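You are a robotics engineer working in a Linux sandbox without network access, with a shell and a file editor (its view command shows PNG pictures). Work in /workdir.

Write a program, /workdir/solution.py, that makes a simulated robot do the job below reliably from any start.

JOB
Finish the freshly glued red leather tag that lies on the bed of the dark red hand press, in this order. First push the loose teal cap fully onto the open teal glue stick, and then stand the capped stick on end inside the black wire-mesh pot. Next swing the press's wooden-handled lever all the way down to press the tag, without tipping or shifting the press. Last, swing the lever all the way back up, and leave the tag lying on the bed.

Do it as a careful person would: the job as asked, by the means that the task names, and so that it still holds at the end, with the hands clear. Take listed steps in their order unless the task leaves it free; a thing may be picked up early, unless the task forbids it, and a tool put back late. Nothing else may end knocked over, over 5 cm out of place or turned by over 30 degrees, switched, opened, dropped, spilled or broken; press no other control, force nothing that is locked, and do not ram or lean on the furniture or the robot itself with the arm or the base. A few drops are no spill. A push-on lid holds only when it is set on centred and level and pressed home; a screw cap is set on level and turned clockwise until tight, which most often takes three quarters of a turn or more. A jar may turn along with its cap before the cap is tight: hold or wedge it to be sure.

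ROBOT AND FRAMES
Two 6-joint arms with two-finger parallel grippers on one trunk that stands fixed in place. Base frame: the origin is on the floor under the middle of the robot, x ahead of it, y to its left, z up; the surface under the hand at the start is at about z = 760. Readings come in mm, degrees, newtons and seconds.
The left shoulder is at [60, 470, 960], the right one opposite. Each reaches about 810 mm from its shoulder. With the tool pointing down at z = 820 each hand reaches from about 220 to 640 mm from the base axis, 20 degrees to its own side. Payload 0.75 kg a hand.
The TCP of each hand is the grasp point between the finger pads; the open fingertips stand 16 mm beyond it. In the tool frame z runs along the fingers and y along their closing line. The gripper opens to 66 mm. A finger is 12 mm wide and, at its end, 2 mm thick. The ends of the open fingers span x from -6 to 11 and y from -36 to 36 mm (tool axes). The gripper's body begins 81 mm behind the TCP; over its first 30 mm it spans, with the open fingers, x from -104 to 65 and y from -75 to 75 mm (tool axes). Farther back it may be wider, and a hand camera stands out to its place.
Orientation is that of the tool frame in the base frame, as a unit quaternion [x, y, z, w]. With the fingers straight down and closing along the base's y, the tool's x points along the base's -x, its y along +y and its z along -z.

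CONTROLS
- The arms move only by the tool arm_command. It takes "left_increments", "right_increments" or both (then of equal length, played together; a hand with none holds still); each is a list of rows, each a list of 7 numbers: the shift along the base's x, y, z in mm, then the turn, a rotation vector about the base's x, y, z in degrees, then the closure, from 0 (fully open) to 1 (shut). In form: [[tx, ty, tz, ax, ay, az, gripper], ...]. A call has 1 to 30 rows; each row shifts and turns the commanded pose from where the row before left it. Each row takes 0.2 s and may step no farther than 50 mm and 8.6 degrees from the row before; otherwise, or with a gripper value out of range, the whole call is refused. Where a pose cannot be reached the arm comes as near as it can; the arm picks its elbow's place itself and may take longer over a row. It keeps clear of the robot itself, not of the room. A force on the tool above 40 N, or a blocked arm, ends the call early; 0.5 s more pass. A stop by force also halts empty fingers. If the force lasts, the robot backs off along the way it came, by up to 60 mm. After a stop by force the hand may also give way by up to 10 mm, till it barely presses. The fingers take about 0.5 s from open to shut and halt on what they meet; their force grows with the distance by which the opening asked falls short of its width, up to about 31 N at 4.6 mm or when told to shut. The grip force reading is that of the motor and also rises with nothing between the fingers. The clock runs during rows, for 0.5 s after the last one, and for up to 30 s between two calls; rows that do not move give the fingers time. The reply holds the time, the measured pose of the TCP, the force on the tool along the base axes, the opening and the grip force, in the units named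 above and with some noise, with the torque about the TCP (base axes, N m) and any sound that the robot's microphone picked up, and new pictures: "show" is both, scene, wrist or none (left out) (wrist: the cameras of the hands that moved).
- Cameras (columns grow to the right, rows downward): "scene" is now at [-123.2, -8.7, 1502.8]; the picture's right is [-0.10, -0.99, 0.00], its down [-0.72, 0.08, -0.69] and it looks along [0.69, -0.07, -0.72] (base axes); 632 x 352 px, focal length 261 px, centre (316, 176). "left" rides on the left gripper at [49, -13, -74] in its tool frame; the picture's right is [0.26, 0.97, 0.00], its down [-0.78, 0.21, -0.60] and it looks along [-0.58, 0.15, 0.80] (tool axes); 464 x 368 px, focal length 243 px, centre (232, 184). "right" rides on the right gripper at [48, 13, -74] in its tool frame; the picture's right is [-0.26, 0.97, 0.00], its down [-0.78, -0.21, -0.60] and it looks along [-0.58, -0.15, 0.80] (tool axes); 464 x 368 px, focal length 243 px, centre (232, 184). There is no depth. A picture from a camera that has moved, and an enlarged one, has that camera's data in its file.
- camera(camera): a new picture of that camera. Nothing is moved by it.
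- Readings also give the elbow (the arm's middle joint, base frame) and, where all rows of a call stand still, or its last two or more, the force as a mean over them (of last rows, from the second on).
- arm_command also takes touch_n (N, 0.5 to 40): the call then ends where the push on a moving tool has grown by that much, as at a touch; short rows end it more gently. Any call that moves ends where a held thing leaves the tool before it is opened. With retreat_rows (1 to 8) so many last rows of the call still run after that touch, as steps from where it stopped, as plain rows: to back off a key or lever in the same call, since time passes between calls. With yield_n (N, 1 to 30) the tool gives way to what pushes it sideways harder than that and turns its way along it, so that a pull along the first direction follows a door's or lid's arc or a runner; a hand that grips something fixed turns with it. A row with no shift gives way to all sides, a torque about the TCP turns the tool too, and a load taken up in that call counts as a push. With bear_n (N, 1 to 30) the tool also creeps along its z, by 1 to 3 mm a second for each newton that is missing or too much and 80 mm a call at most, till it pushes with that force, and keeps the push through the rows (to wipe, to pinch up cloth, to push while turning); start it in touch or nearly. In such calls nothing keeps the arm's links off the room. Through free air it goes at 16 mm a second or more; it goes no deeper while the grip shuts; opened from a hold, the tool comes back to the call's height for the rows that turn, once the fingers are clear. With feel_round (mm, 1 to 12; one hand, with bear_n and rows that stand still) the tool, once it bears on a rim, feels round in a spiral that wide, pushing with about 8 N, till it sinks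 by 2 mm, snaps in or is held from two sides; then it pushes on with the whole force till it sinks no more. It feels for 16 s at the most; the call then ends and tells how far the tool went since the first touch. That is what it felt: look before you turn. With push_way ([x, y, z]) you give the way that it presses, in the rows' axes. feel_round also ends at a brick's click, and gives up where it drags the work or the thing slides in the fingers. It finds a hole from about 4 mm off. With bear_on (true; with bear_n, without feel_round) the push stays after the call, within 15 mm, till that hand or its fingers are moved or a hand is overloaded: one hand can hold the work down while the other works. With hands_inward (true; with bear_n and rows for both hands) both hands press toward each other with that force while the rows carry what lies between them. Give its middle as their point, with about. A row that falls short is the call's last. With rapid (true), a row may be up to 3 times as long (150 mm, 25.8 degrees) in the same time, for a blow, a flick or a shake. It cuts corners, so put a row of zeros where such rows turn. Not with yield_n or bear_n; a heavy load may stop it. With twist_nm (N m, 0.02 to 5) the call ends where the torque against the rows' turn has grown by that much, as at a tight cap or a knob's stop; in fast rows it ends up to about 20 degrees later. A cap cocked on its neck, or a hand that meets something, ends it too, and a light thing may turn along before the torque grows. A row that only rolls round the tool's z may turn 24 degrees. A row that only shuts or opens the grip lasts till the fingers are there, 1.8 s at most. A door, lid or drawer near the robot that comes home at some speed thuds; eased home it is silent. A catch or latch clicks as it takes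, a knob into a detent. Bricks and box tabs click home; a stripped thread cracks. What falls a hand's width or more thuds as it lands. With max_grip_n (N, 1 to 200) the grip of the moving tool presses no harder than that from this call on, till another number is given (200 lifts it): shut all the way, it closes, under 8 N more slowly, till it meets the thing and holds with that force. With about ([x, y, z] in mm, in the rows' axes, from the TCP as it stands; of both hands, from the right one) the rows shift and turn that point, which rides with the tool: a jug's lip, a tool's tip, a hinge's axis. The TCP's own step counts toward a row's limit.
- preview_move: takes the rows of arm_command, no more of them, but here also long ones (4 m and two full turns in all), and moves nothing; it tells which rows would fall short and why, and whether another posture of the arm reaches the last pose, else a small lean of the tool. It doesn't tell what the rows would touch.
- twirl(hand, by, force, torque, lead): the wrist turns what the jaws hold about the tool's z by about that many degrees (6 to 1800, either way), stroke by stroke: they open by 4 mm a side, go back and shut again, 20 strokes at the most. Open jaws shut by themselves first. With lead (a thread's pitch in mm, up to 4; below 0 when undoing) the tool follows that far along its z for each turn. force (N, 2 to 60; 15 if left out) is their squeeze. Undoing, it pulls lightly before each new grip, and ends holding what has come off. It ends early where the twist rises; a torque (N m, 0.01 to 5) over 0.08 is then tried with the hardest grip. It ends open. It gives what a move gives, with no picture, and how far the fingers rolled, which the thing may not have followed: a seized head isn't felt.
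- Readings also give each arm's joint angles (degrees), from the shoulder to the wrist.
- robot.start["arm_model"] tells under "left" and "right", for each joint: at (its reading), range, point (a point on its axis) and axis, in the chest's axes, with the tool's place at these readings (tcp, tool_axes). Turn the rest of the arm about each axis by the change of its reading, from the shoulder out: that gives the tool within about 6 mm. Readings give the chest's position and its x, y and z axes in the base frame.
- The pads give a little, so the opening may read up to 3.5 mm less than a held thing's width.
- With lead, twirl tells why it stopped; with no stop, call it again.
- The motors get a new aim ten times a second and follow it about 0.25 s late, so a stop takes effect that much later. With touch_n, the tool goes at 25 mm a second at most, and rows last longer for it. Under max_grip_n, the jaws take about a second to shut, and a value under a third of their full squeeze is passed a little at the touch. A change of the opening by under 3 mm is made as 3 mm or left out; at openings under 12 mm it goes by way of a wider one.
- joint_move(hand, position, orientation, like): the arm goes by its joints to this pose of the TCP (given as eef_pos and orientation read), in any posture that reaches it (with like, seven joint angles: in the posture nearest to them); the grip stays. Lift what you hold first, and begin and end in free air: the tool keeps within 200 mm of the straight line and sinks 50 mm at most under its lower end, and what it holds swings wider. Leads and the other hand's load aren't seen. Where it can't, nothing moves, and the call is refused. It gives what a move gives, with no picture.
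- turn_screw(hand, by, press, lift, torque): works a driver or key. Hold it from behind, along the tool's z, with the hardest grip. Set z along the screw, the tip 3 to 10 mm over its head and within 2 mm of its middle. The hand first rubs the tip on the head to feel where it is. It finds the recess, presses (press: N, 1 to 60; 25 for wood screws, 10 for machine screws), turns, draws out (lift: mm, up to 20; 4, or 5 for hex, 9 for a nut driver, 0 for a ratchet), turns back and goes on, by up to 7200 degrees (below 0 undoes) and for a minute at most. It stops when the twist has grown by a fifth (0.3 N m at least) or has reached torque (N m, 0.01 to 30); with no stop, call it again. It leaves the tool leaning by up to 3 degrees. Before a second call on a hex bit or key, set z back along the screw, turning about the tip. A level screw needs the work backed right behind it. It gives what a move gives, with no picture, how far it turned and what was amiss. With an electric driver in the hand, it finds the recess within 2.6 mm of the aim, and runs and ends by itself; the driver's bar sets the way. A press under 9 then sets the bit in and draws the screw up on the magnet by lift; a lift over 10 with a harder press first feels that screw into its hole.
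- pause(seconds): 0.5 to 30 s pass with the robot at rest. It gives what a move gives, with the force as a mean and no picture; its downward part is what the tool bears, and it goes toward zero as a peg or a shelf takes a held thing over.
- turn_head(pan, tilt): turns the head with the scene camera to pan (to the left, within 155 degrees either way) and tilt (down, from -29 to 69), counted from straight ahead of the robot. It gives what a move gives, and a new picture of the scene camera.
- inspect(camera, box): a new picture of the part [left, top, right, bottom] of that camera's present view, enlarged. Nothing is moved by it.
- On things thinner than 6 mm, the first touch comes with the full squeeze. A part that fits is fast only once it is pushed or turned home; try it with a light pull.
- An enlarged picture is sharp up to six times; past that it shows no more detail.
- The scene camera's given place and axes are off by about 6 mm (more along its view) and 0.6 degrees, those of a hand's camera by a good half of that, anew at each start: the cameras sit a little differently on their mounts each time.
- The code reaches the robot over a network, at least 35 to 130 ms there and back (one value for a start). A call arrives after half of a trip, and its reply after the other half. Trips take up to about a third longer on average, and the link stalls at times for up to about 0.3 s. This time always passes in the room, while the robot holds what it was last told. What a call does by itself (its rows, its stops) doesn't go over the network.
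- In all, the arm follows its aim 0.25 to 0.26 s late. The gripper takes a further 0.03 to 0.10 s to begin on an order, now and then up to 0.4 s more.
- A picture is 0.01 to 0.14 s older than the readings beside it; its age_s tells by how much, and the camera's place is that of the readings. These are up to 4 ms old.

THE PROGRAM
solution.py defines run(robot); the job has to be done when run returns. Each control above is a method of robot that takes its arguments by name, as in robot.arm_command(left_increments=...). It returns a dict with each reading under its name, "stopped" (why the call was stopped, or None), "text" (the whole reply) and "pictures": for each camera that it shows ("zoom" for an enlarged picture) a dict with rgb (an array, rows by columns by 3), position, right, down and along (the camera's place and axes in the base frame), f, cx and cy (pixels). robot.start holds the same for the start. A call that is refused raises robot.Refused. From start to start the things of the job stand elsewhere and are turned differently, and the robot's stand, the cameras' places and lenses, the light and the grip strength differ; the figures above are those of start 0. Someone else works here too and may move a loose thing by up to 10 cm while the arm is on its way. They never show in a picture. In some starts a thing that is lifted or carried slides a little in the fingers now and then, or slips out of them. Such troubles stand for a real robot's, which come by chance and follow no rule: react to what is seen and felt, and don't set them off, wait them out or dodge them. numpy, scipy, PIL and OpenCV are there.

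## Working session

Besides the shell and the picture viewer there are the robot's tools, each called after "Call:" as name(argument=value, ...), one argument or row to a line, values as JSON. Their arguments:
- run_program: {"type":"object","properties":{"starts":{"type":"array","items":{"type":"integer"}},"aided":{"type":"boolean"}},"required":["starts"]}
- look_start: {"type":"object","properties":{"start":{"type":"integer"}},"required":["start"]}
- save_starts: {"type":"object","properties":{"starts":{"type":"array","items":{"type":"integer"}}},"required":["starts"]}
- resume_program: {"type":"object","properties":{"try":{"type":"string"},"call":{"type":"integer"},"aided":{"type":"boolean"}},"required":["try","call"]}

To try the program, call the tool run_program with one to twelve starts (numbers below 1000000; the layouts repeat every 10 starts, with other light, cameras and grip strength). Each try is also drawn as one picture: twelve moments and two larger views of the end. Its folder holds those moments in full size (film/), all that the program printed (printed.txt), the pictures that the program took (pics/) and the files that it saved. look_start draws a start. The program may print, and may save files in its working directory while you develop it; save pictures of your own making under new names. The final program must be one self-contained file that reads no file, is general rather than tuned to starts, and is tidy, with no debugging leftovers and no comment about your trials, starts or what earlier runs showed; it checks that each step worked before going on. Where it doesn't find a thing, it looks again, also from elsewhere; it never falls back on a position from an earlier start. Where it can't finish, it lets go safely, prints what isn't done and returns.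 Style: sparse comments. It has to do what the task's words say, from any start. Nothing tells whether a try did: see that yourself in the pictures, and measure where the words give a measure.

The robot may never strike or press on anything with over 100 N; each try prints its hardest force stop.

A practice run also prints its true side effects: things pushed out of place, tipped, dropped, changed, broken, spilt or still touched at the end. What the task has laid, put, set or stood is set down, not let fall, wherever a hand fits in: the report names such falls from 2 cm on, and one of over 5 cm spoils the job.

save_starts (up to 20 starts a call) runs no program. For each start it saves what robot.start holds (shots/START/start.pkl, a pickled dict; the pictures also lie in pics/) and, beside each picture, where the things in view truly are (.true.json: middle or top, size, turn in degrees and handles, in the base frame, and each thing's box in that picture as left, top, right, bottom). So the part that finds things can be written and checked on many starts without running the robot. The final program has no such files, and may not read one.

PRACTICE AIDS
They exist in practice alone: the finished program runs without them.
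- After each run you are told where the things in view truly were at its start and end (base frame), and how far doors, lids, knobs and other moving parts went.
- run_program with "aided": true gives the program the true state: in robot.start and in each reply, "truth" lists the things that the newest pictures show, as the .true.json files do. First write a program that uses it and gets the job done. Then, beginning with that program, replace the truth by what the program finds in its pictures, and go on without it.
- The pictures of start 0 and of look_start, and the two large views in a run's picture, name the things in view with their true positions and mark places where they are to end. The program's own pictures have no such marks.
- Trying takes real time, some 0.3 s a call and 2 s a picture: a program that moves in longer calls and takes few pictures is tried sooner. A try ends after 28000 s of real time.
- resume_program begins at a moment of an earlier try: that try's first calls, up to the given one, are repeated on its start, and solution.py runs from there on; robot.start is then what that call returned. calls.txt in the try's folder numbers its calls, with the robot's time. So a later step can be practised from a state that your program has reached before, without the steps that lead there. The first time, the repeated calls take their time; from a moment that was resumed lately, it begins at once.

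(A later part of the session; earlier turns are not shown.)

View /workdir/v/scenes.png

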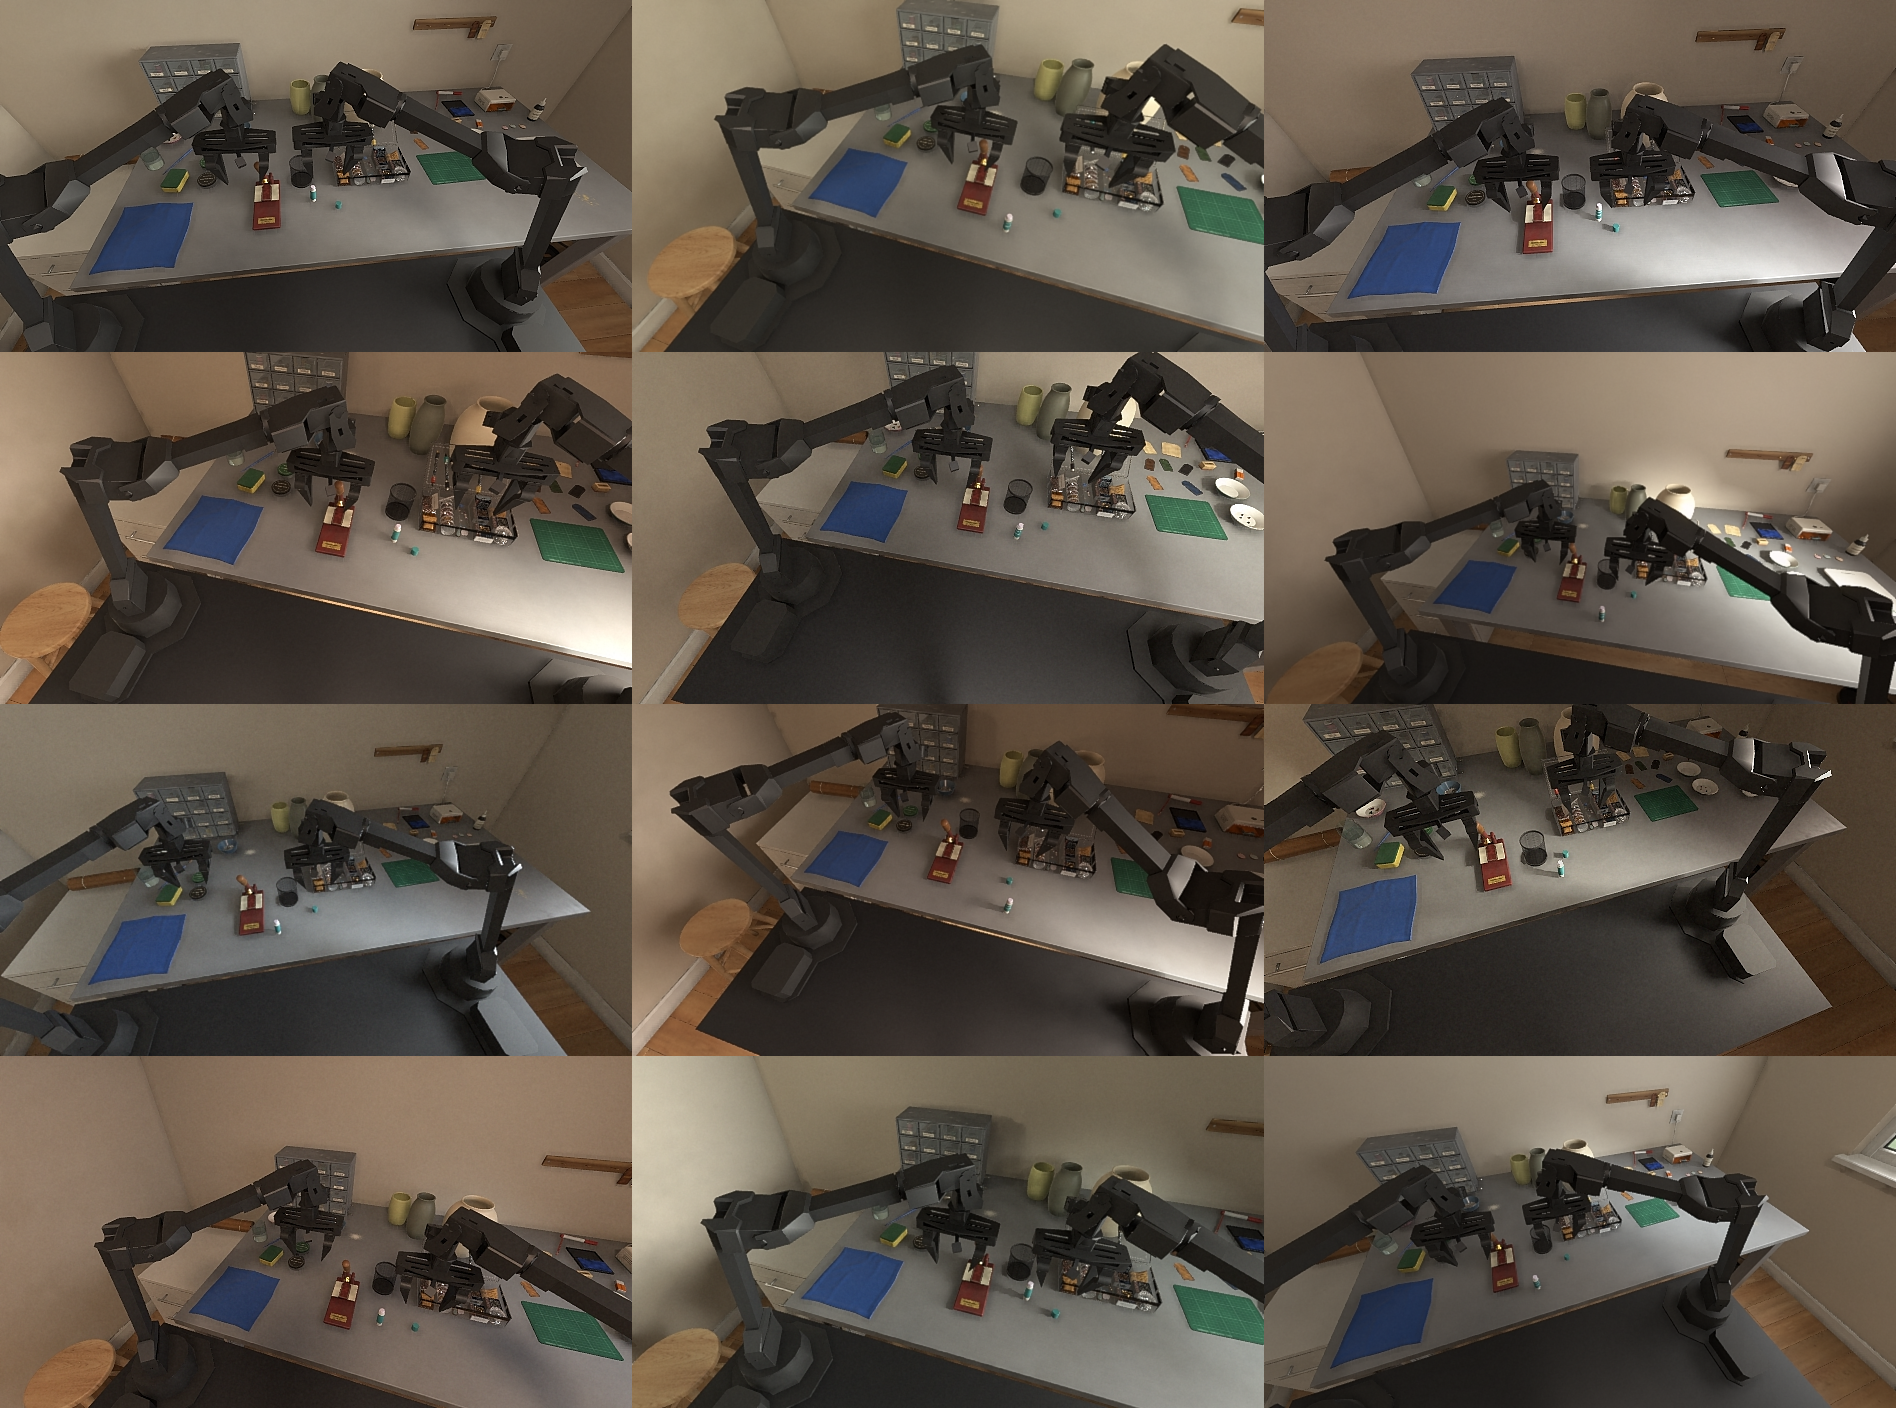

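```bash
cd /workdir; cat > solution.py <<'EOF'
import numpy as np, os, pickle
from scipy.spatial.transform import Rotation as Rot

def proj(p, X):
    d = np.asarray(X, float) - p['position']
    z = d @ p['along']
    return np.array([p['cx'] + p['f'] * (d @ p['right']) / z, p['cy'] + p['f'] * (d @ p['down']) / z])

def tool_rot(heading, tilt, roll=0):
    return Rot.from_euler('z', heading, degrees=True) * Rot.from_euler('y', -tilt, degrees=True) * Rot.from_quat([0, 1, 0, 0]) * Rot.from_euler('z', roll, degrees=True)

def run(robot):
    print(os.getcwd(), os.listdir('.'), os.path.exists('/workdir/solution.py'))
    st = robot.start
    T = {t['name']: t for t in st['truth']} if isinstance(st['truth'], list) else st['truth']
    print(T.keys())
    cmd = {h: [np.array(st[h + '_eef_pos']), Rot.from_quat(st[h + '_orientation'])] for h in ('left', 'right')}
    def move(h, p, R, g=0, **kw):
        p = np.array(p, float)
        dp = p - cmd[h][0]; dr = (R * cmd[h][1].inv()).as_rotvec(degrees=True)
        n = int(max(np.linalg.norm(dp) / 30, np.linalg.norm(dr) / 6)) + 1
        r = robot.arm_command(**{h + '_increments': [list(dp / n) + list(dr / n) + [g]] * n}, **kw)
        cmd[h] = [p, R]
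        print(h, 'cmd', p, 'err', np.round(np.array(r[h + '_eef_pos']) - p, 1), np.round((Rot.from_quat(r[h + '_orientation']) * R.inv()).as_rotvec(degrees=True), 1), r[h + '_wrist_force'], r['stopped'], r['clock'])
        return r
    move('left', [260, 330, 1100], tool_rot(-20, 0))
    r = move('right', [260, -330, 1100], tool_rot(20, 0))
    print(r['text'])
    r = robot.turn_head(pan=0, tilt=50)
    pic = r['pictures']['scene']
    def zoom(cam, pic, X, w, h):
        u = proj(pic, X)
        r = robot.inspect(camera=cam, box=[int(u[0] - w / 2), int(u[1] - h / 2), int(u[0] + w / 2), int(u[1] + h / 2)])
        print({k: (v if k != 'rgb' else v.shape) for k, v in r['pictures']['zoom'].items()})
        return r
    zoom('scene', pic, [450, 0, 800], 210, 117)
    zoom('scene', pic, T['embossing press']['centre'], 105, 105)
    zoom('scene', pic, T['glue stick']['centre'], 105, 58)
    cap = np.array(T['glue cap']['centre']); stick = np.array(T['glue stick']['centre'])
    r = move('right', cap + [-20, -20, 90], tool_rot(45, 20), show='wrist')
    zoom('right', r['pictures']['right'], cap, 116, 92)
    r = move('right', stick + [-30, -30, 90], tool_rot(45, 20), show='wrist')
    zoom('right', r['pictures']['right'], stick, 160, 128)
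    zoom('scene', pic, r['right_eef_pos'], 150, 150)
    r = move('right', stick + [-40, -40, 50], tool_rot(45, 45), show='wrist')
    zoom('right', r['pictures']['right'], stick, 240, 200)
    r = move('right', [260, -330, 1100], tool_rot(20, 0))
    r = move('left', [400, 250, 950], tool_rot(-60, 40), show='wrist')
    zoom('left', r['pictures']['left'], [480, 100, 850], 300, 240)
EOF
```

```text
(no output)
```

Call:
run_program(
  starts=[0],
  aided=true,
)

```text
start 0: the program ran to its end; ended at 18 s after 16 calls; force stops 0; side effects: none; picture: runs/003_start0/film.png
truly, at the start (base frame, mm): glue stick middle [470.0, -64.0, 797.0], turned 147.0 degrees; tool pot middle [571.0, -29.0, 809.0], turned 40.0 degrees; press lever middle [491.0, 100.0, 902.0], turned to -48.0 degrees (shut -48.0, open 1.0); glue cap middle [430.0, -150.0, 770.0], turned -90.0 degrees; red leather blank middle [498.0, 100.0, 791.0], turned -90.0 degrees; embossing press middle [467.0, 100.0, 792.0], turned -90.0 degrees; torn envelope middle [547.0, -190.0, 782.0], turned -90.0 degrees
truly, at the end (base frame, mm): glue stick middle [470.0, -64.0, 797.0], turned 147.0 degrees; tool pot middle [571.0, -29.0, 809.0], turned 40.0 degrees; press lever middle [491.0, 100.0, 902.0], turned to -48.0 degrees (shut -48.0, open 1.0); red leather blank middle [498.0, 100.0, 791.0], turned -90.0 degrees; embossing press middle [467.0, 100.0, 792.0], turned -90.0 degrees; gilding wax lid middle [600.0, 330.0, 778.0], turned -90.0 degrees; gilding wax tin middle [600.0, 330.0, 770.0], turned -90.0 degrees; microfibre cloth middle [387.0, 483.0, 763.0], its own corners [[265.0, 609.0, 763.0], [260.0, 370.0, 764.0], [502.0, 363.0, 763.0], [506.0, 601.0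, 763.0]], 100% lying open; finishing sponge middle [610.0, 450.0, 776.0]; leather balm lid middle [700.0, 340.0, 778.0], turned -90.0 degrees; leather balm tin middle [700.0, 340.0, 770.0], turned -90.0 degrees; glue cap middle [430.0, -150.0, 770.0], turned -90.0 degrees; eyelet pot lid middle [549.0, -411.0, 788.0], turned -90.0 degrees; gold star snap box middle [557.0, -355.0, 773.0], turned -91.0 degrees
truly, parts that move: press lever turns from -48 (shut) to 1 (open) degrees: -48 at the start, -48 to -48 on the way, -48 at the end; red setter grip slides from 0 (shut) to 40 (open) mm: -0 at the start, -0 to -0 on the way, -0 at the end
ead pan, tilt: [-6.0, 46.4]
{'position': array([-126.3,   -0. , 1497.5]), 'right': array([ 0., -1.,  0.]), 'down': array([-0.767 ,  0.    , -0.6417]), 'along': array([ 0.6417,  0.    , -0.767 ]), 'f': 785.7, 'cx': 319.0, 'cy': 171.5, 'age_s': 0.071, 'rgb': (352, 632, 3)}
{'position': array([-126.3,   -0. , 1497.5]), 'right': array([ 0., -1.,  0.]), 'down': array([-0.767 ,  0.    , -0.6417]), 'along': array([ 0.6417,  0.    , -0.767 ]), 'f': 875.4, 'cx': 411.5, 'cy': 181.0, 'age_s': 0.085, 'rgb': (352, 632, 3)}
{'position': array([-126.3,   -0. , 1497.5]), 'right': array([ 0., -1.,  0.]), 'down': array([-0.767 ,  0.    , -0.6417]), 'along': array([ 0.6417,  0.    , -0.767 ]), 'f': 1571.8, 'cx': 210.7, 'cy': 194.1, 'age_s': 0.078, 'rgb': (352, 632, 3)}
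right cmd [ 410. -170.  860.] err [-5.  -7.2  4.5] [0.2 1.4 0.2] [-10.3, -9.0, 1.6] None 8.7
{'position': array([ 346.8, -218.8,  917.1]), 'right': array([-0.5125,  0.8525,  0.1034]), 'down': array([0.5358, 0.2232, 0.8143]), 'along': array([ 0.6711,  0.4728, -0.5711]), 'f': 973.8, 'cx': 228.0, 'cy': 524.0, 'age_s': 0.08, 'rgb': (368, 464, 3)}
right cmd [440. -94. 887.] err [-4.6 -7.7  1.7] [0.4 1.1 0.3] [-12.7, -13.1, -0.7] None 9.9
{'position': array([ 377.4, -143.4,  941.4]), 'right': array([-0.5147,  0.851 ,  0.104 ]), 'down': array([0.5321, 0.222 , 0.8171]), 'along': array([ 0.6723,  0.4759, -0.5671]), 'f': 699.9, 'cx': 214.8, 'cy': 379.5, 'age_s': 0.095, 'rgb': (368, 464, 3)}
{'position': array([-1.2630e+02,  1.0000e-01,  1.4975e+03]), 'right': array([ 0., -1.,  0.]), 'down': array([-0.767 ,  0.    , -0.6416]), 'along': array([ 0.6416,  0.    , -0.767 ]), 'f': 612.8, 'cx': 240.9, 'cy': 206.5, 'age_s': 0.066, 'rgb': (352, 632, 3)}
right cmd [ 430. -104.  847.] err [-2.4 -4.5 -7.7] [-2.4  3.4  0.5] [10.7, 9.3, -6.3] None 11.7
{'position': array([ 358.3, -160.7,  862.7]), 'right': array([-0.5508,  0.8151,  0.18  ]), 'down': array([ 0.2926, -0.0134,  0.9562]), 'along': array([ 0.7817,  0.5793, -0.2311]), 'f': 447.9, 'cx': 217.3, 'cy': 274.2, 'age_s': 0.086, 'rgb': (368, 464, 3)}
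right cmd [ 260. -330. 1100.] err [ 0.1 -1.5  2.4] [-0.7  3.4  0.2] [0.4, 2.2, -7.8] None 15.1
left cmd [400. 250. 950.] err [-3.   2.   8.8] [-0.5  0.4 -1.1] [1.2, -1.6, 6.4] None 17.6
{'position': array([346. , 320. , 984.3]), 'right': array([ 0.7518,  0.6354, -0.1763]), 'down': array([ 0.2887, -0.0768,  0.9543]), 'along': array([ 0.5929, -0.7683, -0.2412]), 'f': 373.3, 'cx': 253.5, 'cy': 280.6, 'age_s': 0.09, 'rgb': (368, 464, 3)}
```

```bash
cd /workdir; ls runs/003_start0 runs/003_start0/pics runs/003_start0/film; head -c 1200 runs/003_start0/printed.txt; cat runs/003_start0/calls.txt | cut -c1-200
```

```text
runs/003_start0:
calls.txt
film
film.png
pics
printed.txt
solution.py

runs/003_start0/film:
00_0s.png
01_0s.png
02_6s.png
03_6s.png
04_6s.png
05_12s.png
06_12s.png
07_18s.png
08_18s.png
09_18s.png
10_18s.png
11_18s.png

runs/003_start0/pics:
000_left.json
000_left.png
000_right.json
000_right.png
000_scene.json
000_scene.png
003_scene.json
003_scene.png
004_zoom.json
004_zoom.png
005_zoom.json
005_zoom.png
006_zoom.json
006_zoom.png
007_right.json
007_right.png
008_zoom.json
008_zoom.png
009_right.json
009_right.png
010_zoom.json
010_zoom.png
011_zoom.json
011_zoom.png
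012_right.json
012_right.png
014_zoom.json
014_zoom.png
016_left.json
016_left.png
018_zoom.json
018_zoom.png
/workdir/runs/003_start0 ['.link', 'solution.py', 'printed.txt', 'pics'] True
dict_keys(['glue stick', 'tool pot', 'press lever', 'glue cap', 'red leather blank', 'embossing press', 'torn envelope'])
left cmd [ 260.  330. 1100.] err [ 0.3 -2.1  2.4] [-0.6  0.7  0.1] [8.3, -6.7, 4.8] None 2.3
right cmd [ 260. -330. 1100.] err [2.3 2.4 5. ] [0.7 0.8 0. ] [10.0, 7.7, 6.9] None 4.6
clock: 4.6
left_eef_pos: [259.8, 328.5, 1102.3]
left_orientation: [0.173, 0.985, -0.006, -0.004]
left_wrist_force: [7.3, -6.6, 5.7]
left_moment: [-0.12, -0.04, 0.0]
left_finger_gap: 65.9
left_grasp_force: 0.0
left_joint angles: [34.6, -20.9, 0.0, 103.1, 0.8, 98.1, 14.8]
left_elbow: [17.9, 499.0, 1260.8]
right_eef_pos: [262.3, -327.6, 1105.0]
right_orientation: [-0.174, 0.985, 0.007, -0.006]
right_wrist_force: [10.0, 7.7, 6.9]
right_moment: [0.13, -0.35, 0.0]
right_finger_gap: 65.9
right_grasp_force: 0.0
right_joint angles: [34.3, -20.4, 0.0, 102.2, 1.0, 98.5, 14.4]
right_elbow: [19.9, -496.9, 1262.0]
right joints allow a turn about the tool's z of: [160.0, -190.0]
chest position: [0.2, 0.1, 960.0]
chest axes: [[1.0, 0.0, 0.0], [0.0, 1.0, 0.0], [0.0, 0.0, 1.0]]
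head pan, tilt: [-6.0, 46.4]
{'position': array(1 2.3 s arm_command
2 4.6 s arm_command
3 5.8 s turn_head
4 5.8 s inspect
5 5.9 s inspect
6 5.9 s inspect
7 8.7 s arm_command
8 8.8 s inspect
9 9.9 s arm_command
10 10.0 s inspect
11 10.0 s inspect
12 11.7 s arm_command
13 11.7 s inspect
14 15.1 s arm_command
15 17.6 s arm_command
16 17.7 s inspect
```

```bash
cd /workdir; cat > mont.py <<'EOF'
import sys, cv2, numpy as np
def mont(files, out, cols=3, scale=1.0, label=True):
    ims=[cv2.imread(f) if isinstance(f,str) else f for f in files]
    h=max(i.shape[0] for i in ims); w=max(i.shape[1] for i in ims)
    T=[]
    for f,i in zip(files,ims):
        t=np.zeros((h,w,3),np.uint8); t[:i.shape[0],:i.shape[1]]=i
        if label and isinstance(f,str):
            p=f.split('/'); cv2.putText(t,(p[-3] if len(p)>2 else '')+' '+p[-1][:-4],(3,14),0,0.45,(0,255,255),1)
        T.append(t)
    while len(T)%cols: T.append(np.zeros((h,w,3),np.uint8))
    m=np.vstack([np.hstack(T[i:i+cols]) for i in range(0,len(T),cols)])
    if scale!=1: m=cv2.resize(m,None,fx=scale,fy=scale,interpolation=cv2.INTER_AREA if scale<1 else cv2.INTER_CUBIC)
    cv2.imwrite(out,m)
if __name__=='__main__':
    mont(sys.argv[4:],sys.argv[1],int(sys.argv[2]),float(sys.argv[3]))
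EOF
P=runs/003_start0/pics; python3 mont.py v/a.png 2 1 $P/003_scene.png $P/004_zoom.png $P/005_zoom.png $P/006_zoom.png $P/011_zoom.png; python3 mont.py v/b.png 4 1 $P/007_right.png $P/008_zoom.png $P/009_right.png $P/010_zoom.png $P/012_right.png $P/014_zoom.png $P/016_left.png $P/018_zoom.png
```

```text
(no output)
```

View /workdir/v/a.png

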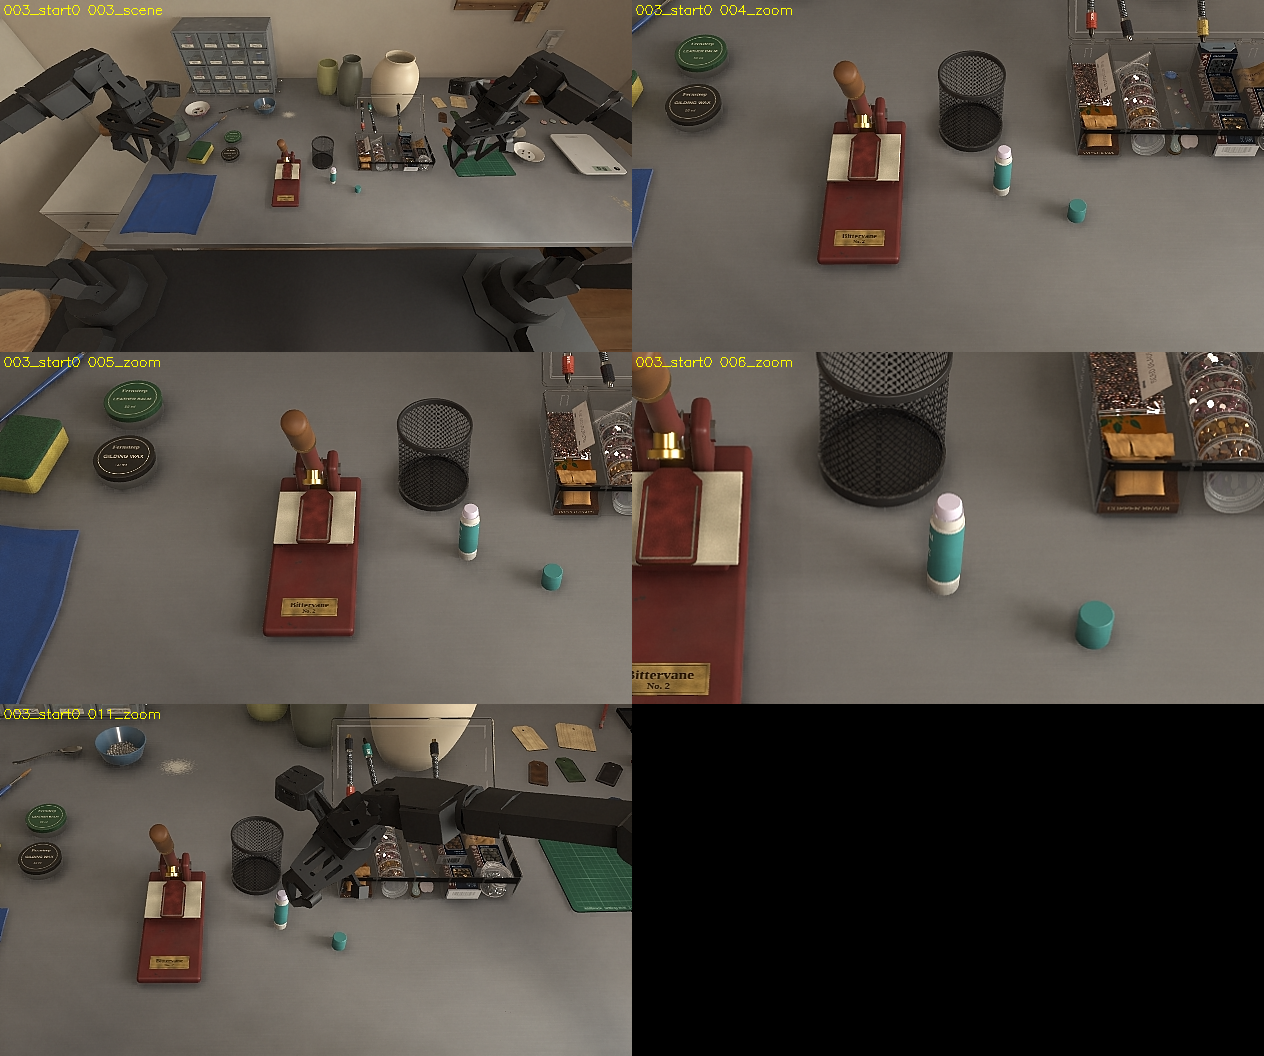

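View /workdir/v/b.png

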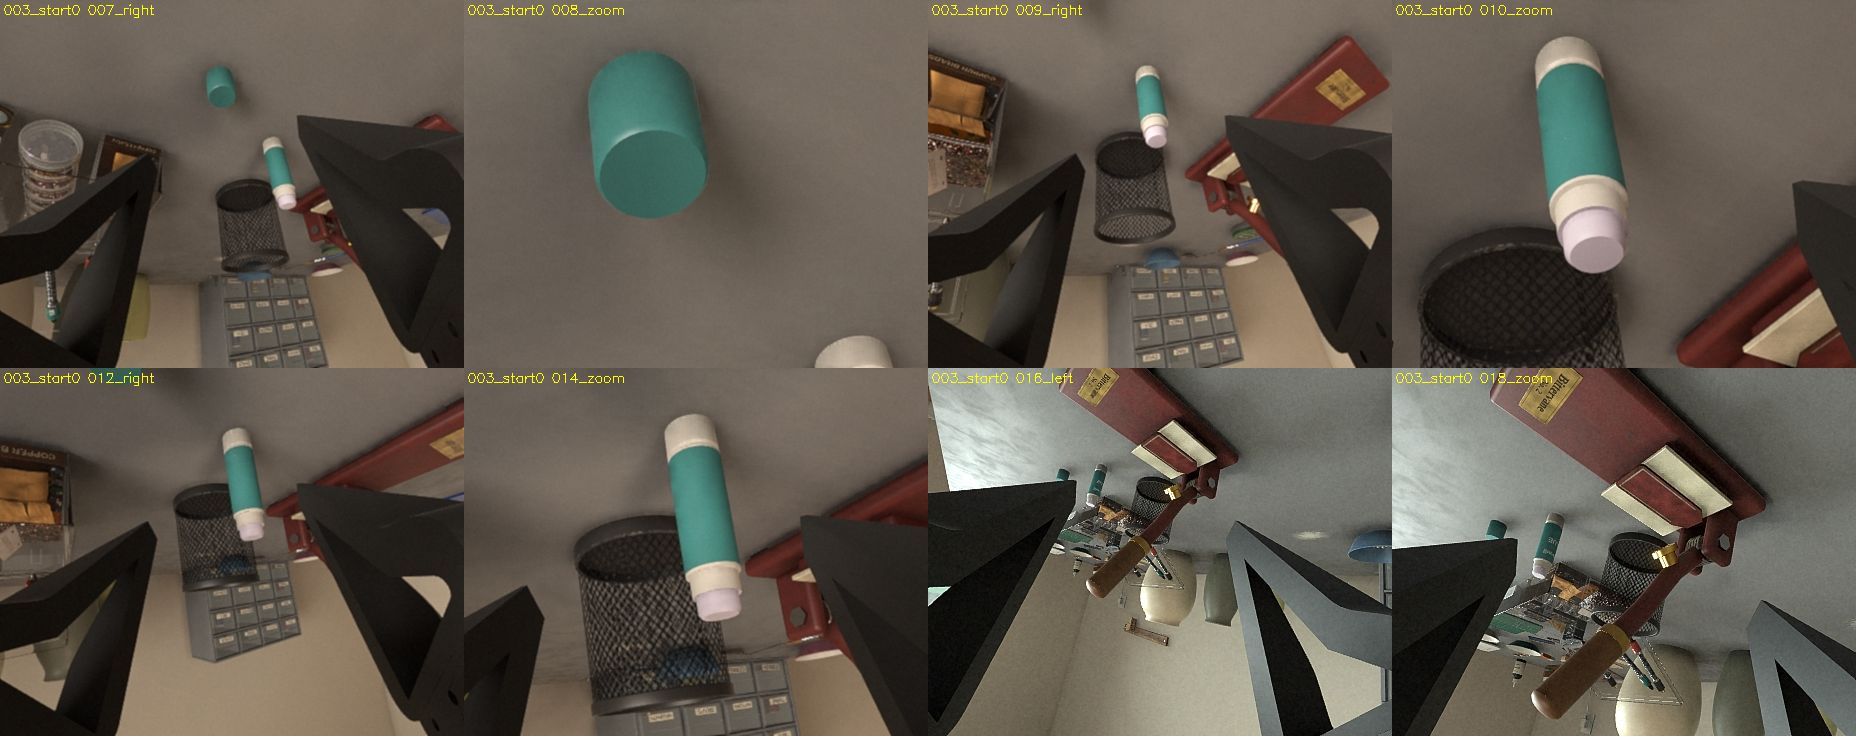

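```bash
cd /workdir; cat > dev.py <<'EOF'
import numpy as np, pickle
from scipy.spatial.transform import Rotation as Rot
np.set_printoptions(precision=2, suppress=True, linewidth=200)
J6=[0,1,3,4,5,6]
def proj(p, X):
    d = np.asarray(X, float) - p['position']
    z = d @ p['along']
    return np.stack([p['cx'] + p['f'] * (d @ p['right']) / z, p['cy'] + p['f'] * (d @ p['down']) / z],-1)
def tool_rot(heading, tilt, roll=0):
    return (Rot.from_euler('z', heading, degrees=True) * Rot.from_euler('y', -tilt, degrees=True) * Rot.from_quat([0, 1, 0, 0]) * Rot.from_euler('z', roll, degrees=True)).as_matrix()
def rv(R): return Rot.from_matrix(R).as_rotvec()
def rm(v): return Rot.from_rotvec(v).as_matrix()
class Kin:
    def __init__(s, st, h):
        m=st['arm_model'][h]; c=np.array([0,0,960.])
        s.q0=np.radians(np.array(m['at'])[J6]); s.P=np.array(m['point'])[J6]+c; A=np.array(m['axis'])[J6]; s.A=A/np.linalg.norm(A,axis=1)[:,None]
        s.t=np.array(m['tcp'])+c; s.R=Rot.from_matrix(np.array(m['tool_axes']).T).as_matrix()
    def fk(s,q):
        R=np.eye(3); t=np.zeros(3); P=[];A=[]
        for i in range(6):
            P.append(R@s.P[i]+t); A.append(R@s.A[i])
            r=rm(s.A[i]*(q[i]-s.q0[i])); t=t+R@(s.P[i]-r@s.P[i]); R=R@r
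        p=R@s.t+t; P=np.array(P);A=np.array(A)
        return p,R@s.R,np.vstack([np.cross(A,p-P).T,A.T])
    def ik(s,p,R,q):
        q=np.array(q,float)
        for _ in range(40):
            p1,R1,J=s.fk(q); e=np.r_[p-p1,rv(R@R1.T)]
            d=np.linalg.solve(J,e); q+=d*min(1,0.2/max(abs(d).max(),1e-9))
            if abs(d).max()<1e-7: break
        return q
class Log:
    def __init__(s,robot): s.r=robot; s.log=[('start',{},robot.start)]; s.start=robot.start; s.Refused=robot.Refused
    def __getattr__(s,n):
        def f(**kw):
            r=getattr(s.r,n)(**kw); s.log.append((n,kw,r)); return r
        return f
    def save(s): pickle.dump(s.log,open('log.pkl','wb'))
EOF
cat > solution.py <<'EOF'
import sys; sys.path.insert(0,'/workdir')
from dev import *
def run(robot):
    robot=Log(robot)
    try: main(robot)
    finally: robot.save()
def main(robot):
    st = robot.start
    T = {t['name']: t for t in st['truth']}
    cmd = {h: [np.array(st[h + '_eef_pos']), Rot.from_quat(st[h + '_orientation']).as_matrix()] for h in ('left', 'right')}
    def move(h, p, R, g=0, **kw):
        p = np.array(p, float)
        dp = p - cmd[h][0]; dr = np.degrees(rv(R@cmd[h][1].T))
        n = int(max(np.linalg.norm(dp) / 30, np.linalg.norm(dr) / 6)) + 1
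        r = robot.arm_command(**{h + '_increments': [list(dp / n) + list(dr / n) + [g]] * n}, **kw)
        cmd[h] = [p, R]
        return r
    move('left', [260, 330, 1100], tool_rot(-20, 0))
    r=move('right', [400, -200, 900], tool_rot(40, 30))
    K=Kin(st,'right')
    qm=lambda r: np.radians(np.array(r['right_joint angles'])[J6])
    q0=K.ik(*cmd['right'],qm(r))
    def rep(r,qc):
        p=np.array(r['right_eef_pos']); R=Rot.from_quat(r['right_orientation']).as_matrix()
        q=K.ik(p,R,qm(r)); J=K.fk(q)[2]
        tau=J.T@np.r_[np.array(r['right_wrist_force'])/1000,r['right_moment']]
        print('%5.1f'%r['clock'],'cmd',np.degrees(qc-q0),'q',np.degrees(q-q0),'tau',tau, 'dq',np.degrees(q-qm(r)).round(1))
    rep(r,q0)
    for t in (0.5,1,2,4,8):
        rep(robot.pause(seconds=t),q0)
    for a in [0.3,.6,.9,1.2,1.5,2,3,2.7,2.4,2.1,1.8,1.5,1.2,.9,.6,0,-1,-2,-1.7,-1.4,-1.1,-.8,-.5,0,1]:
        qc=q0+np.radians(a)*np.array([1,-1,1,1,1,1])
        p,R,_=K.fk(qc)
        rep(move('right',p,R),qc)
    for t in (0.5,1,2,4):
        rep(robot.pause(seconds=t),qc)
    cap = np.array(T['glue cap']['centre']); stick = np.array(T['glue stick']['centre'])
    r=move('right', [430,-100,900], tool_rot(45, 50))
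    r=move('right', [450,-80,850], tool_rot(45, 58),show='wrist')
    for b in ([160,40,320,168],[160,130,320,258]):
        robot.inspect(camera='right',box=b)
    r=move('right', [400,-200,900], tool_rot(45, 30))
    r=move('right', [330,0,1000], tool_rot(90, 0),g=0.7,show='wrist')
    r=move('left', [330,190,1020], tool_rot(-90, 57),show='wrist')
    r=move('right', [330,0,1000], tool_rot(0, 0),g=0.7,show='wrist')
    robot.camera(camera='left')
    r=move('right', [330,0,1000], tool_rot(0, 0),g=1,show='wrist')
    r=robot.pause(seconds=1)
    robot.camera(camera='right')
    robot.camera(camera='left')
EOF
```

```text
(no output)
```

Call:
run_program(
  starts=[0],
  aided=true,
)

```text
start 0: the program ran to its end; ended at 68 s after 49 calls; force stops 0; side effects: none; picture: runs/004_start0/film.png
truly, at the start (base frame, mm): glue stick middle [470.0, -64.0, 797.0], turned 147.0 degrees; tool pot middle [571.0, -29.0, 809.0], turned 40.0 degrees; press lever middle [491.0, 100.0, 902.0], turned to -48.0 degrees (shut -48.0, open 1.0); glue cap middle [430.0, -150.0, 770.0], turned -90.0 degrees; red leather blank middle [498.0, 100.0, 791.0], turned -90.0 degrees; embossing press middle [467.0, 100.0, 792.0], turned -90.0 degrees; torn envelope middle [547.0, -190.0, 782.0], turned -90.0 degrees
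truly, at the end (base frame, mm): glue stick middle [470.0, -64.0, 797.0], turned 147.0 degrees; tool pot middle [571.0, -29.0, 809.0], turned 40.0 degrees; press lever middle [491.0, 100.0, 902.0], turned to -48.0 degrees (shut -48.0, open 1.0); red leather blank middle [498.0, 100.0, 791.0], turned -90.0 degrees; embossing press middle [467.0, 100.0, 792.0], turned -90.0 degrees; glue cap middle [430.0, -150.0, 770.0], turned -90.0 degrees; gilding wax lid middle [600.0, 330.0, 778.0], turned -90.0 degrees; microfibre cloth middle [387.0, 483.0, 763.0], its own corners [[265.0, 609.0, 763.0], [260.0, 370.0, 764.0], [502.0, 363.0, 763.0], [506.0, 601.0, 763.0]], 100% lying open; gilding wax tin middle [600.0, 330.0, 770.0], turned -90.0 degrees; seed bead bag middle [634.0, -188.0, 788.0], turned -90.0 degrees
truly, parts that move: press lever turns from -48 (shut) to 1 (open) degrees: -48 at the start, -48 to -48 on the way, -48 at the end; red setter grip slides from 0 (shut) to 40 (open) mm: -0 at the start, -0 to -0 on the way, -0 at the end
.47 -0.05] dq [ 0.   0.  -0.1  0.1 -0.   0. ]
 33.9 cmd [ 0.9 -0.9  0.9  0.9  0.9  0.9] q [ 0.35 -2.27  1.86  4.28  2.   -2.71] tau [0.57 0.85 4.93 0.1  2.71 0.09] dq [ 0.1  0.  -0.1 -0.   0.1  0. ]
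 34.7 cmd [ 0.6 -0.6  0.6  0.6  0.6  0.6] q [ 0.04 -2.21  1.72  3.7   1.65 -2.84] tau [0.02 0.27 4.26 0.03 2.42 0.1 ] dq [ 0.   0.   0.1 -0.  -0.  -0. ]
 35.5 cmd [0. 0. 0. 0. 0. 0.] q [-0.66 -1.37  1.08  3.44  1.28 -3.51] tau [0.57 0.77 4.61 0.12 2.52 0.08] dq [ 0.   0.   0.  -0.1 -0.1  0.1]
 36.2 cmd [-1.  1. -1. -1. -1. -1.] q [-1.62 -0.57 -0.    2.83  0.57 -4.84] tau [0.4  0.61 4.94 0.13 2.73 0.12] dq [ 0.1 -0.1  0.  -0.3 -0.   0.4]
 37.0 cmd [-2.  2. -2. -2. -2. -2.] q [-2.74  0.6  -1.01  2.55 -0.6  -6.93] tau [ 0.62  0.54  4.34 -0.04  2.44 -0.08] dq [ 0.1  0.  -0.1 -0.4  0.1  0.4]
 37.7 cmd [-1.7  1.7 -1.7 -1.7 -1.7 -1.7] q [-2.8   0.6  -0.97  2.76 -0.83 -6.56] tau [-0.42 -0.15  1.5  -0.21  0.87 -0.09] dq [ 0.1  0.  -0.  -0.1 -0.   0.2]
 38.5 cmd [-1.4  1.4 -1.4 -1.4 -1.4 -1.4] q [-2.18  0.59 -0.97  1.89 -0.75 -5.08] tau [-0.22 -0.69 -0.45 -0.01 -0.18  0.02] dq [ 0.   0.  -0.  -0.1  0.1  0.2]
 39.2 cmd [-1.1  1.1 -1.1 -1.1 -1.1 -1.1] q [-1.98  0.59 -0.91  2.11 -0.48 -5.11] tau [-0.17 -1.08 -3.06 -0.14 -1.61 -0.13] dq [ 0.   0.  -0.1  0.   0.  -0.1]
 40.1 cmd [-0.8  0.8 -0.8 -0.8 -0.8 -0.8] q [-1.79  0.6  -0.57  3.05 -0.15 -5.11] tau [-0.78 -0.01 -1.37 -0.07 -0.95  0.03] dq [ 0.   0.  -0.   0.1  0.1 -0.1]
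 40.9 cmd [-0.5  0.5 -0.5 -0.5 -0.5 -0.5] q [-1.38  0.6  -0.29  2.71 -0.23 -4.44] tau [-0.42 -0.05 -3.32 -0.14 -1.88 -0.1 ] dq [ 0.   0.   0.1 -0.1 -0.1  0.2]
 41.6 cmd [0. 0. 0. 0. 0. 0.] q [-0.85  0.58  0.22  2.99  0.16 -3.29] tau [-0.6   0.34 -4.11 -0.01 -2.42  0.03] dq [ 0.  -0.   0.1  0.2 -0.1 -0.2]
 42.4 cmd [ 1. -1.  1.  1.  1.  1.] q [-0.16 -0.22  1.4   4.32  1.04 -3.16] tau [-0.63  0.93 -4.24 -0.11 -2.65 -0.06] dq [ 0.  -0.   0.  -0.1 -0.1  0.2]
 43.5 cmd [ 1. -1.  1.  1.  1.  1.] q [-0.14 -0.29  1.42  4.69  1.42 -3.38] tau [-0.54  1.62 -2.4  -0.17 -1.83 -0.08] dq [-0.   0.  -0.   0.1  0.  -0.1]
 45.0 cmd [ 1. -1.  1.  1.  1.  1.] q [-0.13 -0.35  1.47  4.67  1.42 -3.34] tau [-0.44  1.22 -2.83 -0.14 -1.88 -0.11] dq [-0.  -0.   0.  -0.   0.  -0.1]
 47.6 cmd [ 1. -1.  1.  1.  1.  1.] q [-0.06 -0.35  1.47  4.6   1.42 -3.23] tau [-0.14  1.57 -2.   -0.08 -1.49 -0.07] dq [ 0.   0.1 -0.1 -0.1  0.   0. ]
 52.1 cmd [ 1. -1.  1.  1.  1.  1.] q [-0.02 -0.45  1.51  4.54  1.47 -3.13] tau [ 0.08  1.21 -1.62 -0.05 -1.18 -0.07] dq [ 0.1  0.1 -0.  -0.2  0.1  0.1]
```

```bash
cd /workdir; cut -d'd' -f1,2 runs/004_start0/printed.txt | head -24; ls runs/004_start0/pics/*.png | xargs -n1 basename | tr '\n' ' '; python3 mont.py v/a.png 4 1 $(ls runs/004_start0/pics/*.png | tail -n +4); python3 -c "
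import pickle
L=pickle.load(open('runs/004_start0/log.pkl','rb'))
print(L[3][2]['text']); print(L[3][2].keys()); print(L[2][2]['right_joint angles'])"
```

```text
  4.8 cmd [0. 0. 0. 0. 0. 0.] q [-0.31 -1.12 -0.08  2.92  0.96 -2.98] tau [ 0.52 -3.   -3.02  0.07 -0.82 -0.07] 
  5.9 cmd [0. 0. 0. 0. 0. 0.] q [-0.41 -0.99 -0.07  3.13  0.93 -3.24] tau [ 0.88 -1.99 -1.59  0.05 -0.21 -0.12] 
  7.4 cmd [0. 0. 0. 0. 0. 0.] q [-0.44 -0.98  0.02  3.19  0.84 -3.32] tau [ 0.53 -2.15 -1.33  0.05 -0.1  -0.06] 
 10.0 cmd [0. 0. 0. 0. 0. 0.] q [-0.5  -0.98  0.09  3.33  0.88 -3.5 ] tau [ 0.51 -1.64 -0.61  0.05  0.17 -0.05] 
 14.5 cmd [0. 0. 0. 0. 0. 0.] q [-0.53 -0.88  0.1   3.36  0.9  -3.41] tau [ 0.25 -1.59 -0.6  -0.    0.1  -0.05] 
 23.1 cmd [0. 0. 0. 0. 0. 0.] q [-0.62 -0.81  0.22  3.56  0.83 -3.66] tau [ 0.43 -1.03 -0.4   0.01  0.04 -0.06] 
 23.8 cmd [ 0.3 -0.3  0.3  0.3  0.3  0.3] q [-0.53 -0.82  0.35  3.7   0.89 -3.42] tau [ 0.01 -0.98 -2.5  -0.07 -1.32 -0.09] 
 24.6 cmd [ 0.6 -0.6  0.6  0.6  0.6  0.6] q [-0.29 -0.8   0.6   3.76  1.3  -3.13] tau [-0.5  -0.73 -3.31 -0.18 -1.83 -0.12] 
 25.3 cmd [ 0.9 -0.9  0.9  0.9  0.9  0.9] q [ 0.07 -0.76  0.87  4.32  1.54 -2.8 ] tau [-0.01 -0.02 -3.2   0.01 -1.87 -0.04] 
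 26.1 cmd [ 1.2 -1.2  1.2  1.2  1.2  1.2] q [ 0.18 -0.83  1.29  4.75  1.7  -2.89] tau [-0.05  0.19 -3.93 -0.03 -2.27 -0.1 ] 
 26.9 cmd [ 1.5 -1.5  1.5  1.5  1.5  1.5] q [ 0.5  -0.92  1.54  4.81  2.45 -2.46] tau [-0.88  1.34 -3.5  -0.11 -2.38 -0.01] 
 27.6 cmd [ 2. -2.  2.  2.  2.  2.] q [ 1.11 -1.26  1.96  4.76  2.61 -0.95] tau [-0.71  1.02 -3.86 -0.03 -2.51  0.01] 
 28.5 cmd [ 3. -3.  3.  3.  3.  3.] q [ 2.08 -2.55  3.09  5.65  3.61 -0.28] tau [-0.43  0.71 -3.83 -0.08 -2.41 -0.07] 
 29.2 cmd [ 2.7 -2.7  2.7  2.7  2.7  2.7] q [ 2.03 -2.54  3.07  6.07  3.7  -0.8 ] tau [ 0.52  0.38 -2.54  0.13 -1.18 -0.04] 
 30.0 cmd [ 2.4 -2.4  2.4  2.4  2.4  2.4] q [ 1.81 -2.53  3.02  5.42  3.7  -1.  ] tau [0.42 2.01 1.97 0.09 0.86 0.03] 
 30.9 cmd [ 2.1 -2.1  2.1  2.1  2.1  2.1] q [ 1.5  -2.5   2.93  5.25  3.37 -1.23] tau [0.43 1.73 2.9  0.05 1.42 0.03] 
 31.6 cmd [ 1.8 -1.8  1.8  1.8  1.8  1.8] q [ 1.16 -2.57  2.79  5.23  2.82 -1.77] tau [ 0.6   1.15  3.36  0.03  1.81 -0.01] 
 32.4 cmd [ 1.5 -1.5  1.5  1.5  1.5  1.5] q [ 0.82 -2.57  2.39  5.3   2.72 -2.42] tau [0.36 0.48 3.2  0.11 1.85 0.09] 
 33.1 cmd [ 1.2 -1.2  1.2  1.2  1.2  1.2] q [ 0.45 -2.49  2.14  5.18  2.28 -2.91] tau [ 0.63  0.51  4.32 -0.05  2.47 -0.05] 
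 33.9 cmd [ 0.9 -0.9  0.9  0.9  0.9  0.9] q [ 0.35 -2.27  1.86  4.28  2.   -2.71] tau [0.57 0.85 4.93 0.1  2.71 0.09] 
 34.7 cmd [ 0.6 -0.6  0.6  0.6  0.6  0.6] q [ 0.04 -2.21  1.72  3.7   1.65 -2.84] tau [0.02 0.27 4.26 0.03 2.42 0.1 ] 
 35.5 cmd [0. 0. 0. 0. 0. 0.] q [-0.66 -1.37  1.08  3.44  1.28 -3.51] tau [0.57 0.77 4.61 0.12 2.52 0.08] 
 36.2 cmd [-1.  1. -1. -1. -1. -1.] q [-1.62 -0.57 -0.    2.83  0.57 -4.84] tau [0.4  0.61 4.94 0.13 2.73 0.12] 
 37.0 cmd [-2.  2. -2. -2. -2. -2.] q [-2.74  0.6  -1.01  2.55 -0.6  -6.93] tau [ 0.62  0.54  4.34 -0.04  2.44 -0.08] 
000_left.png 000_right.png 000_scene.png 046_right.png 047_zoom.png 048_zoom.png 050_right.png 052_left.png 053_right.png 055_left.png 056_right.png 058_right.png 059_left.png clock: 5.9
left_eef_pos: [259.9, 328.7, 1101.9]
left_orientation: [0.173, 0.985, -0.005, -0.005]
left_wrist_force: [6.2, -5.7, 3.6]
left_mean force: [6.93, -6.4, 3.94]
left_moment: [-0.06, -0.24, 0.04]
left_finger_gap: 65.9
left_grasp_force: 0.0
left_joint angles: [34.6, -20.9, 0.0, 103.2, 0.8, 98.1, 14.7]
left_elbow: [17.9, 499.0, 1261.8]
right_eef_pos: [398.1, -199.5, 906.5]
right_orientation: [-0.333, 0.906, 0.098, 0.242]
right_wrist_force: [-0.9, 1.6, 5.3]
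right_mean force: [-0.33, 1.29, 6.61]
right_moment: [-0.27, 0.2, 0.1]
right_finger_gap: 65.9
right_grasp_force: 0.0
right_joint angles: [37.6, 5.5, 0.0, 119.9, 5.7, 24.6, -7.4]
right_elbow: [129.9, -416.0, 1253.0]
chest position: [0.2, 0.1, 960.0]
chest axes: [[1.0, 0.0, 0.0], [0.0, 1.0, 0.0], [0.0, 0.0, 1.0]]
head pan, tilt: [-6.0, 46.4]
dict_keys(['stopped', 'text', 'clock', 'left_eef_pos', 'left_orientation', 'left_wrist_force', 'left_mean force', 'left_moment', 'left_finger_gap', 'left_grasp_force', 'left_joint angles', 'left_elbow', 'right_eef_pos', 'right_orientation', 'right_wrist_force', 'right_mean force', 'right_moment', 'right_finger_gap', 'right_grasp_force', 'right_joint angles', 'right_elbow', 'chest position', 'chest axes', 'head pan, tilt', 'truth', 'pictures'])
[37.7, 5.4, 0.0, 119.9, 5.3, 24.6, -6.9]
```

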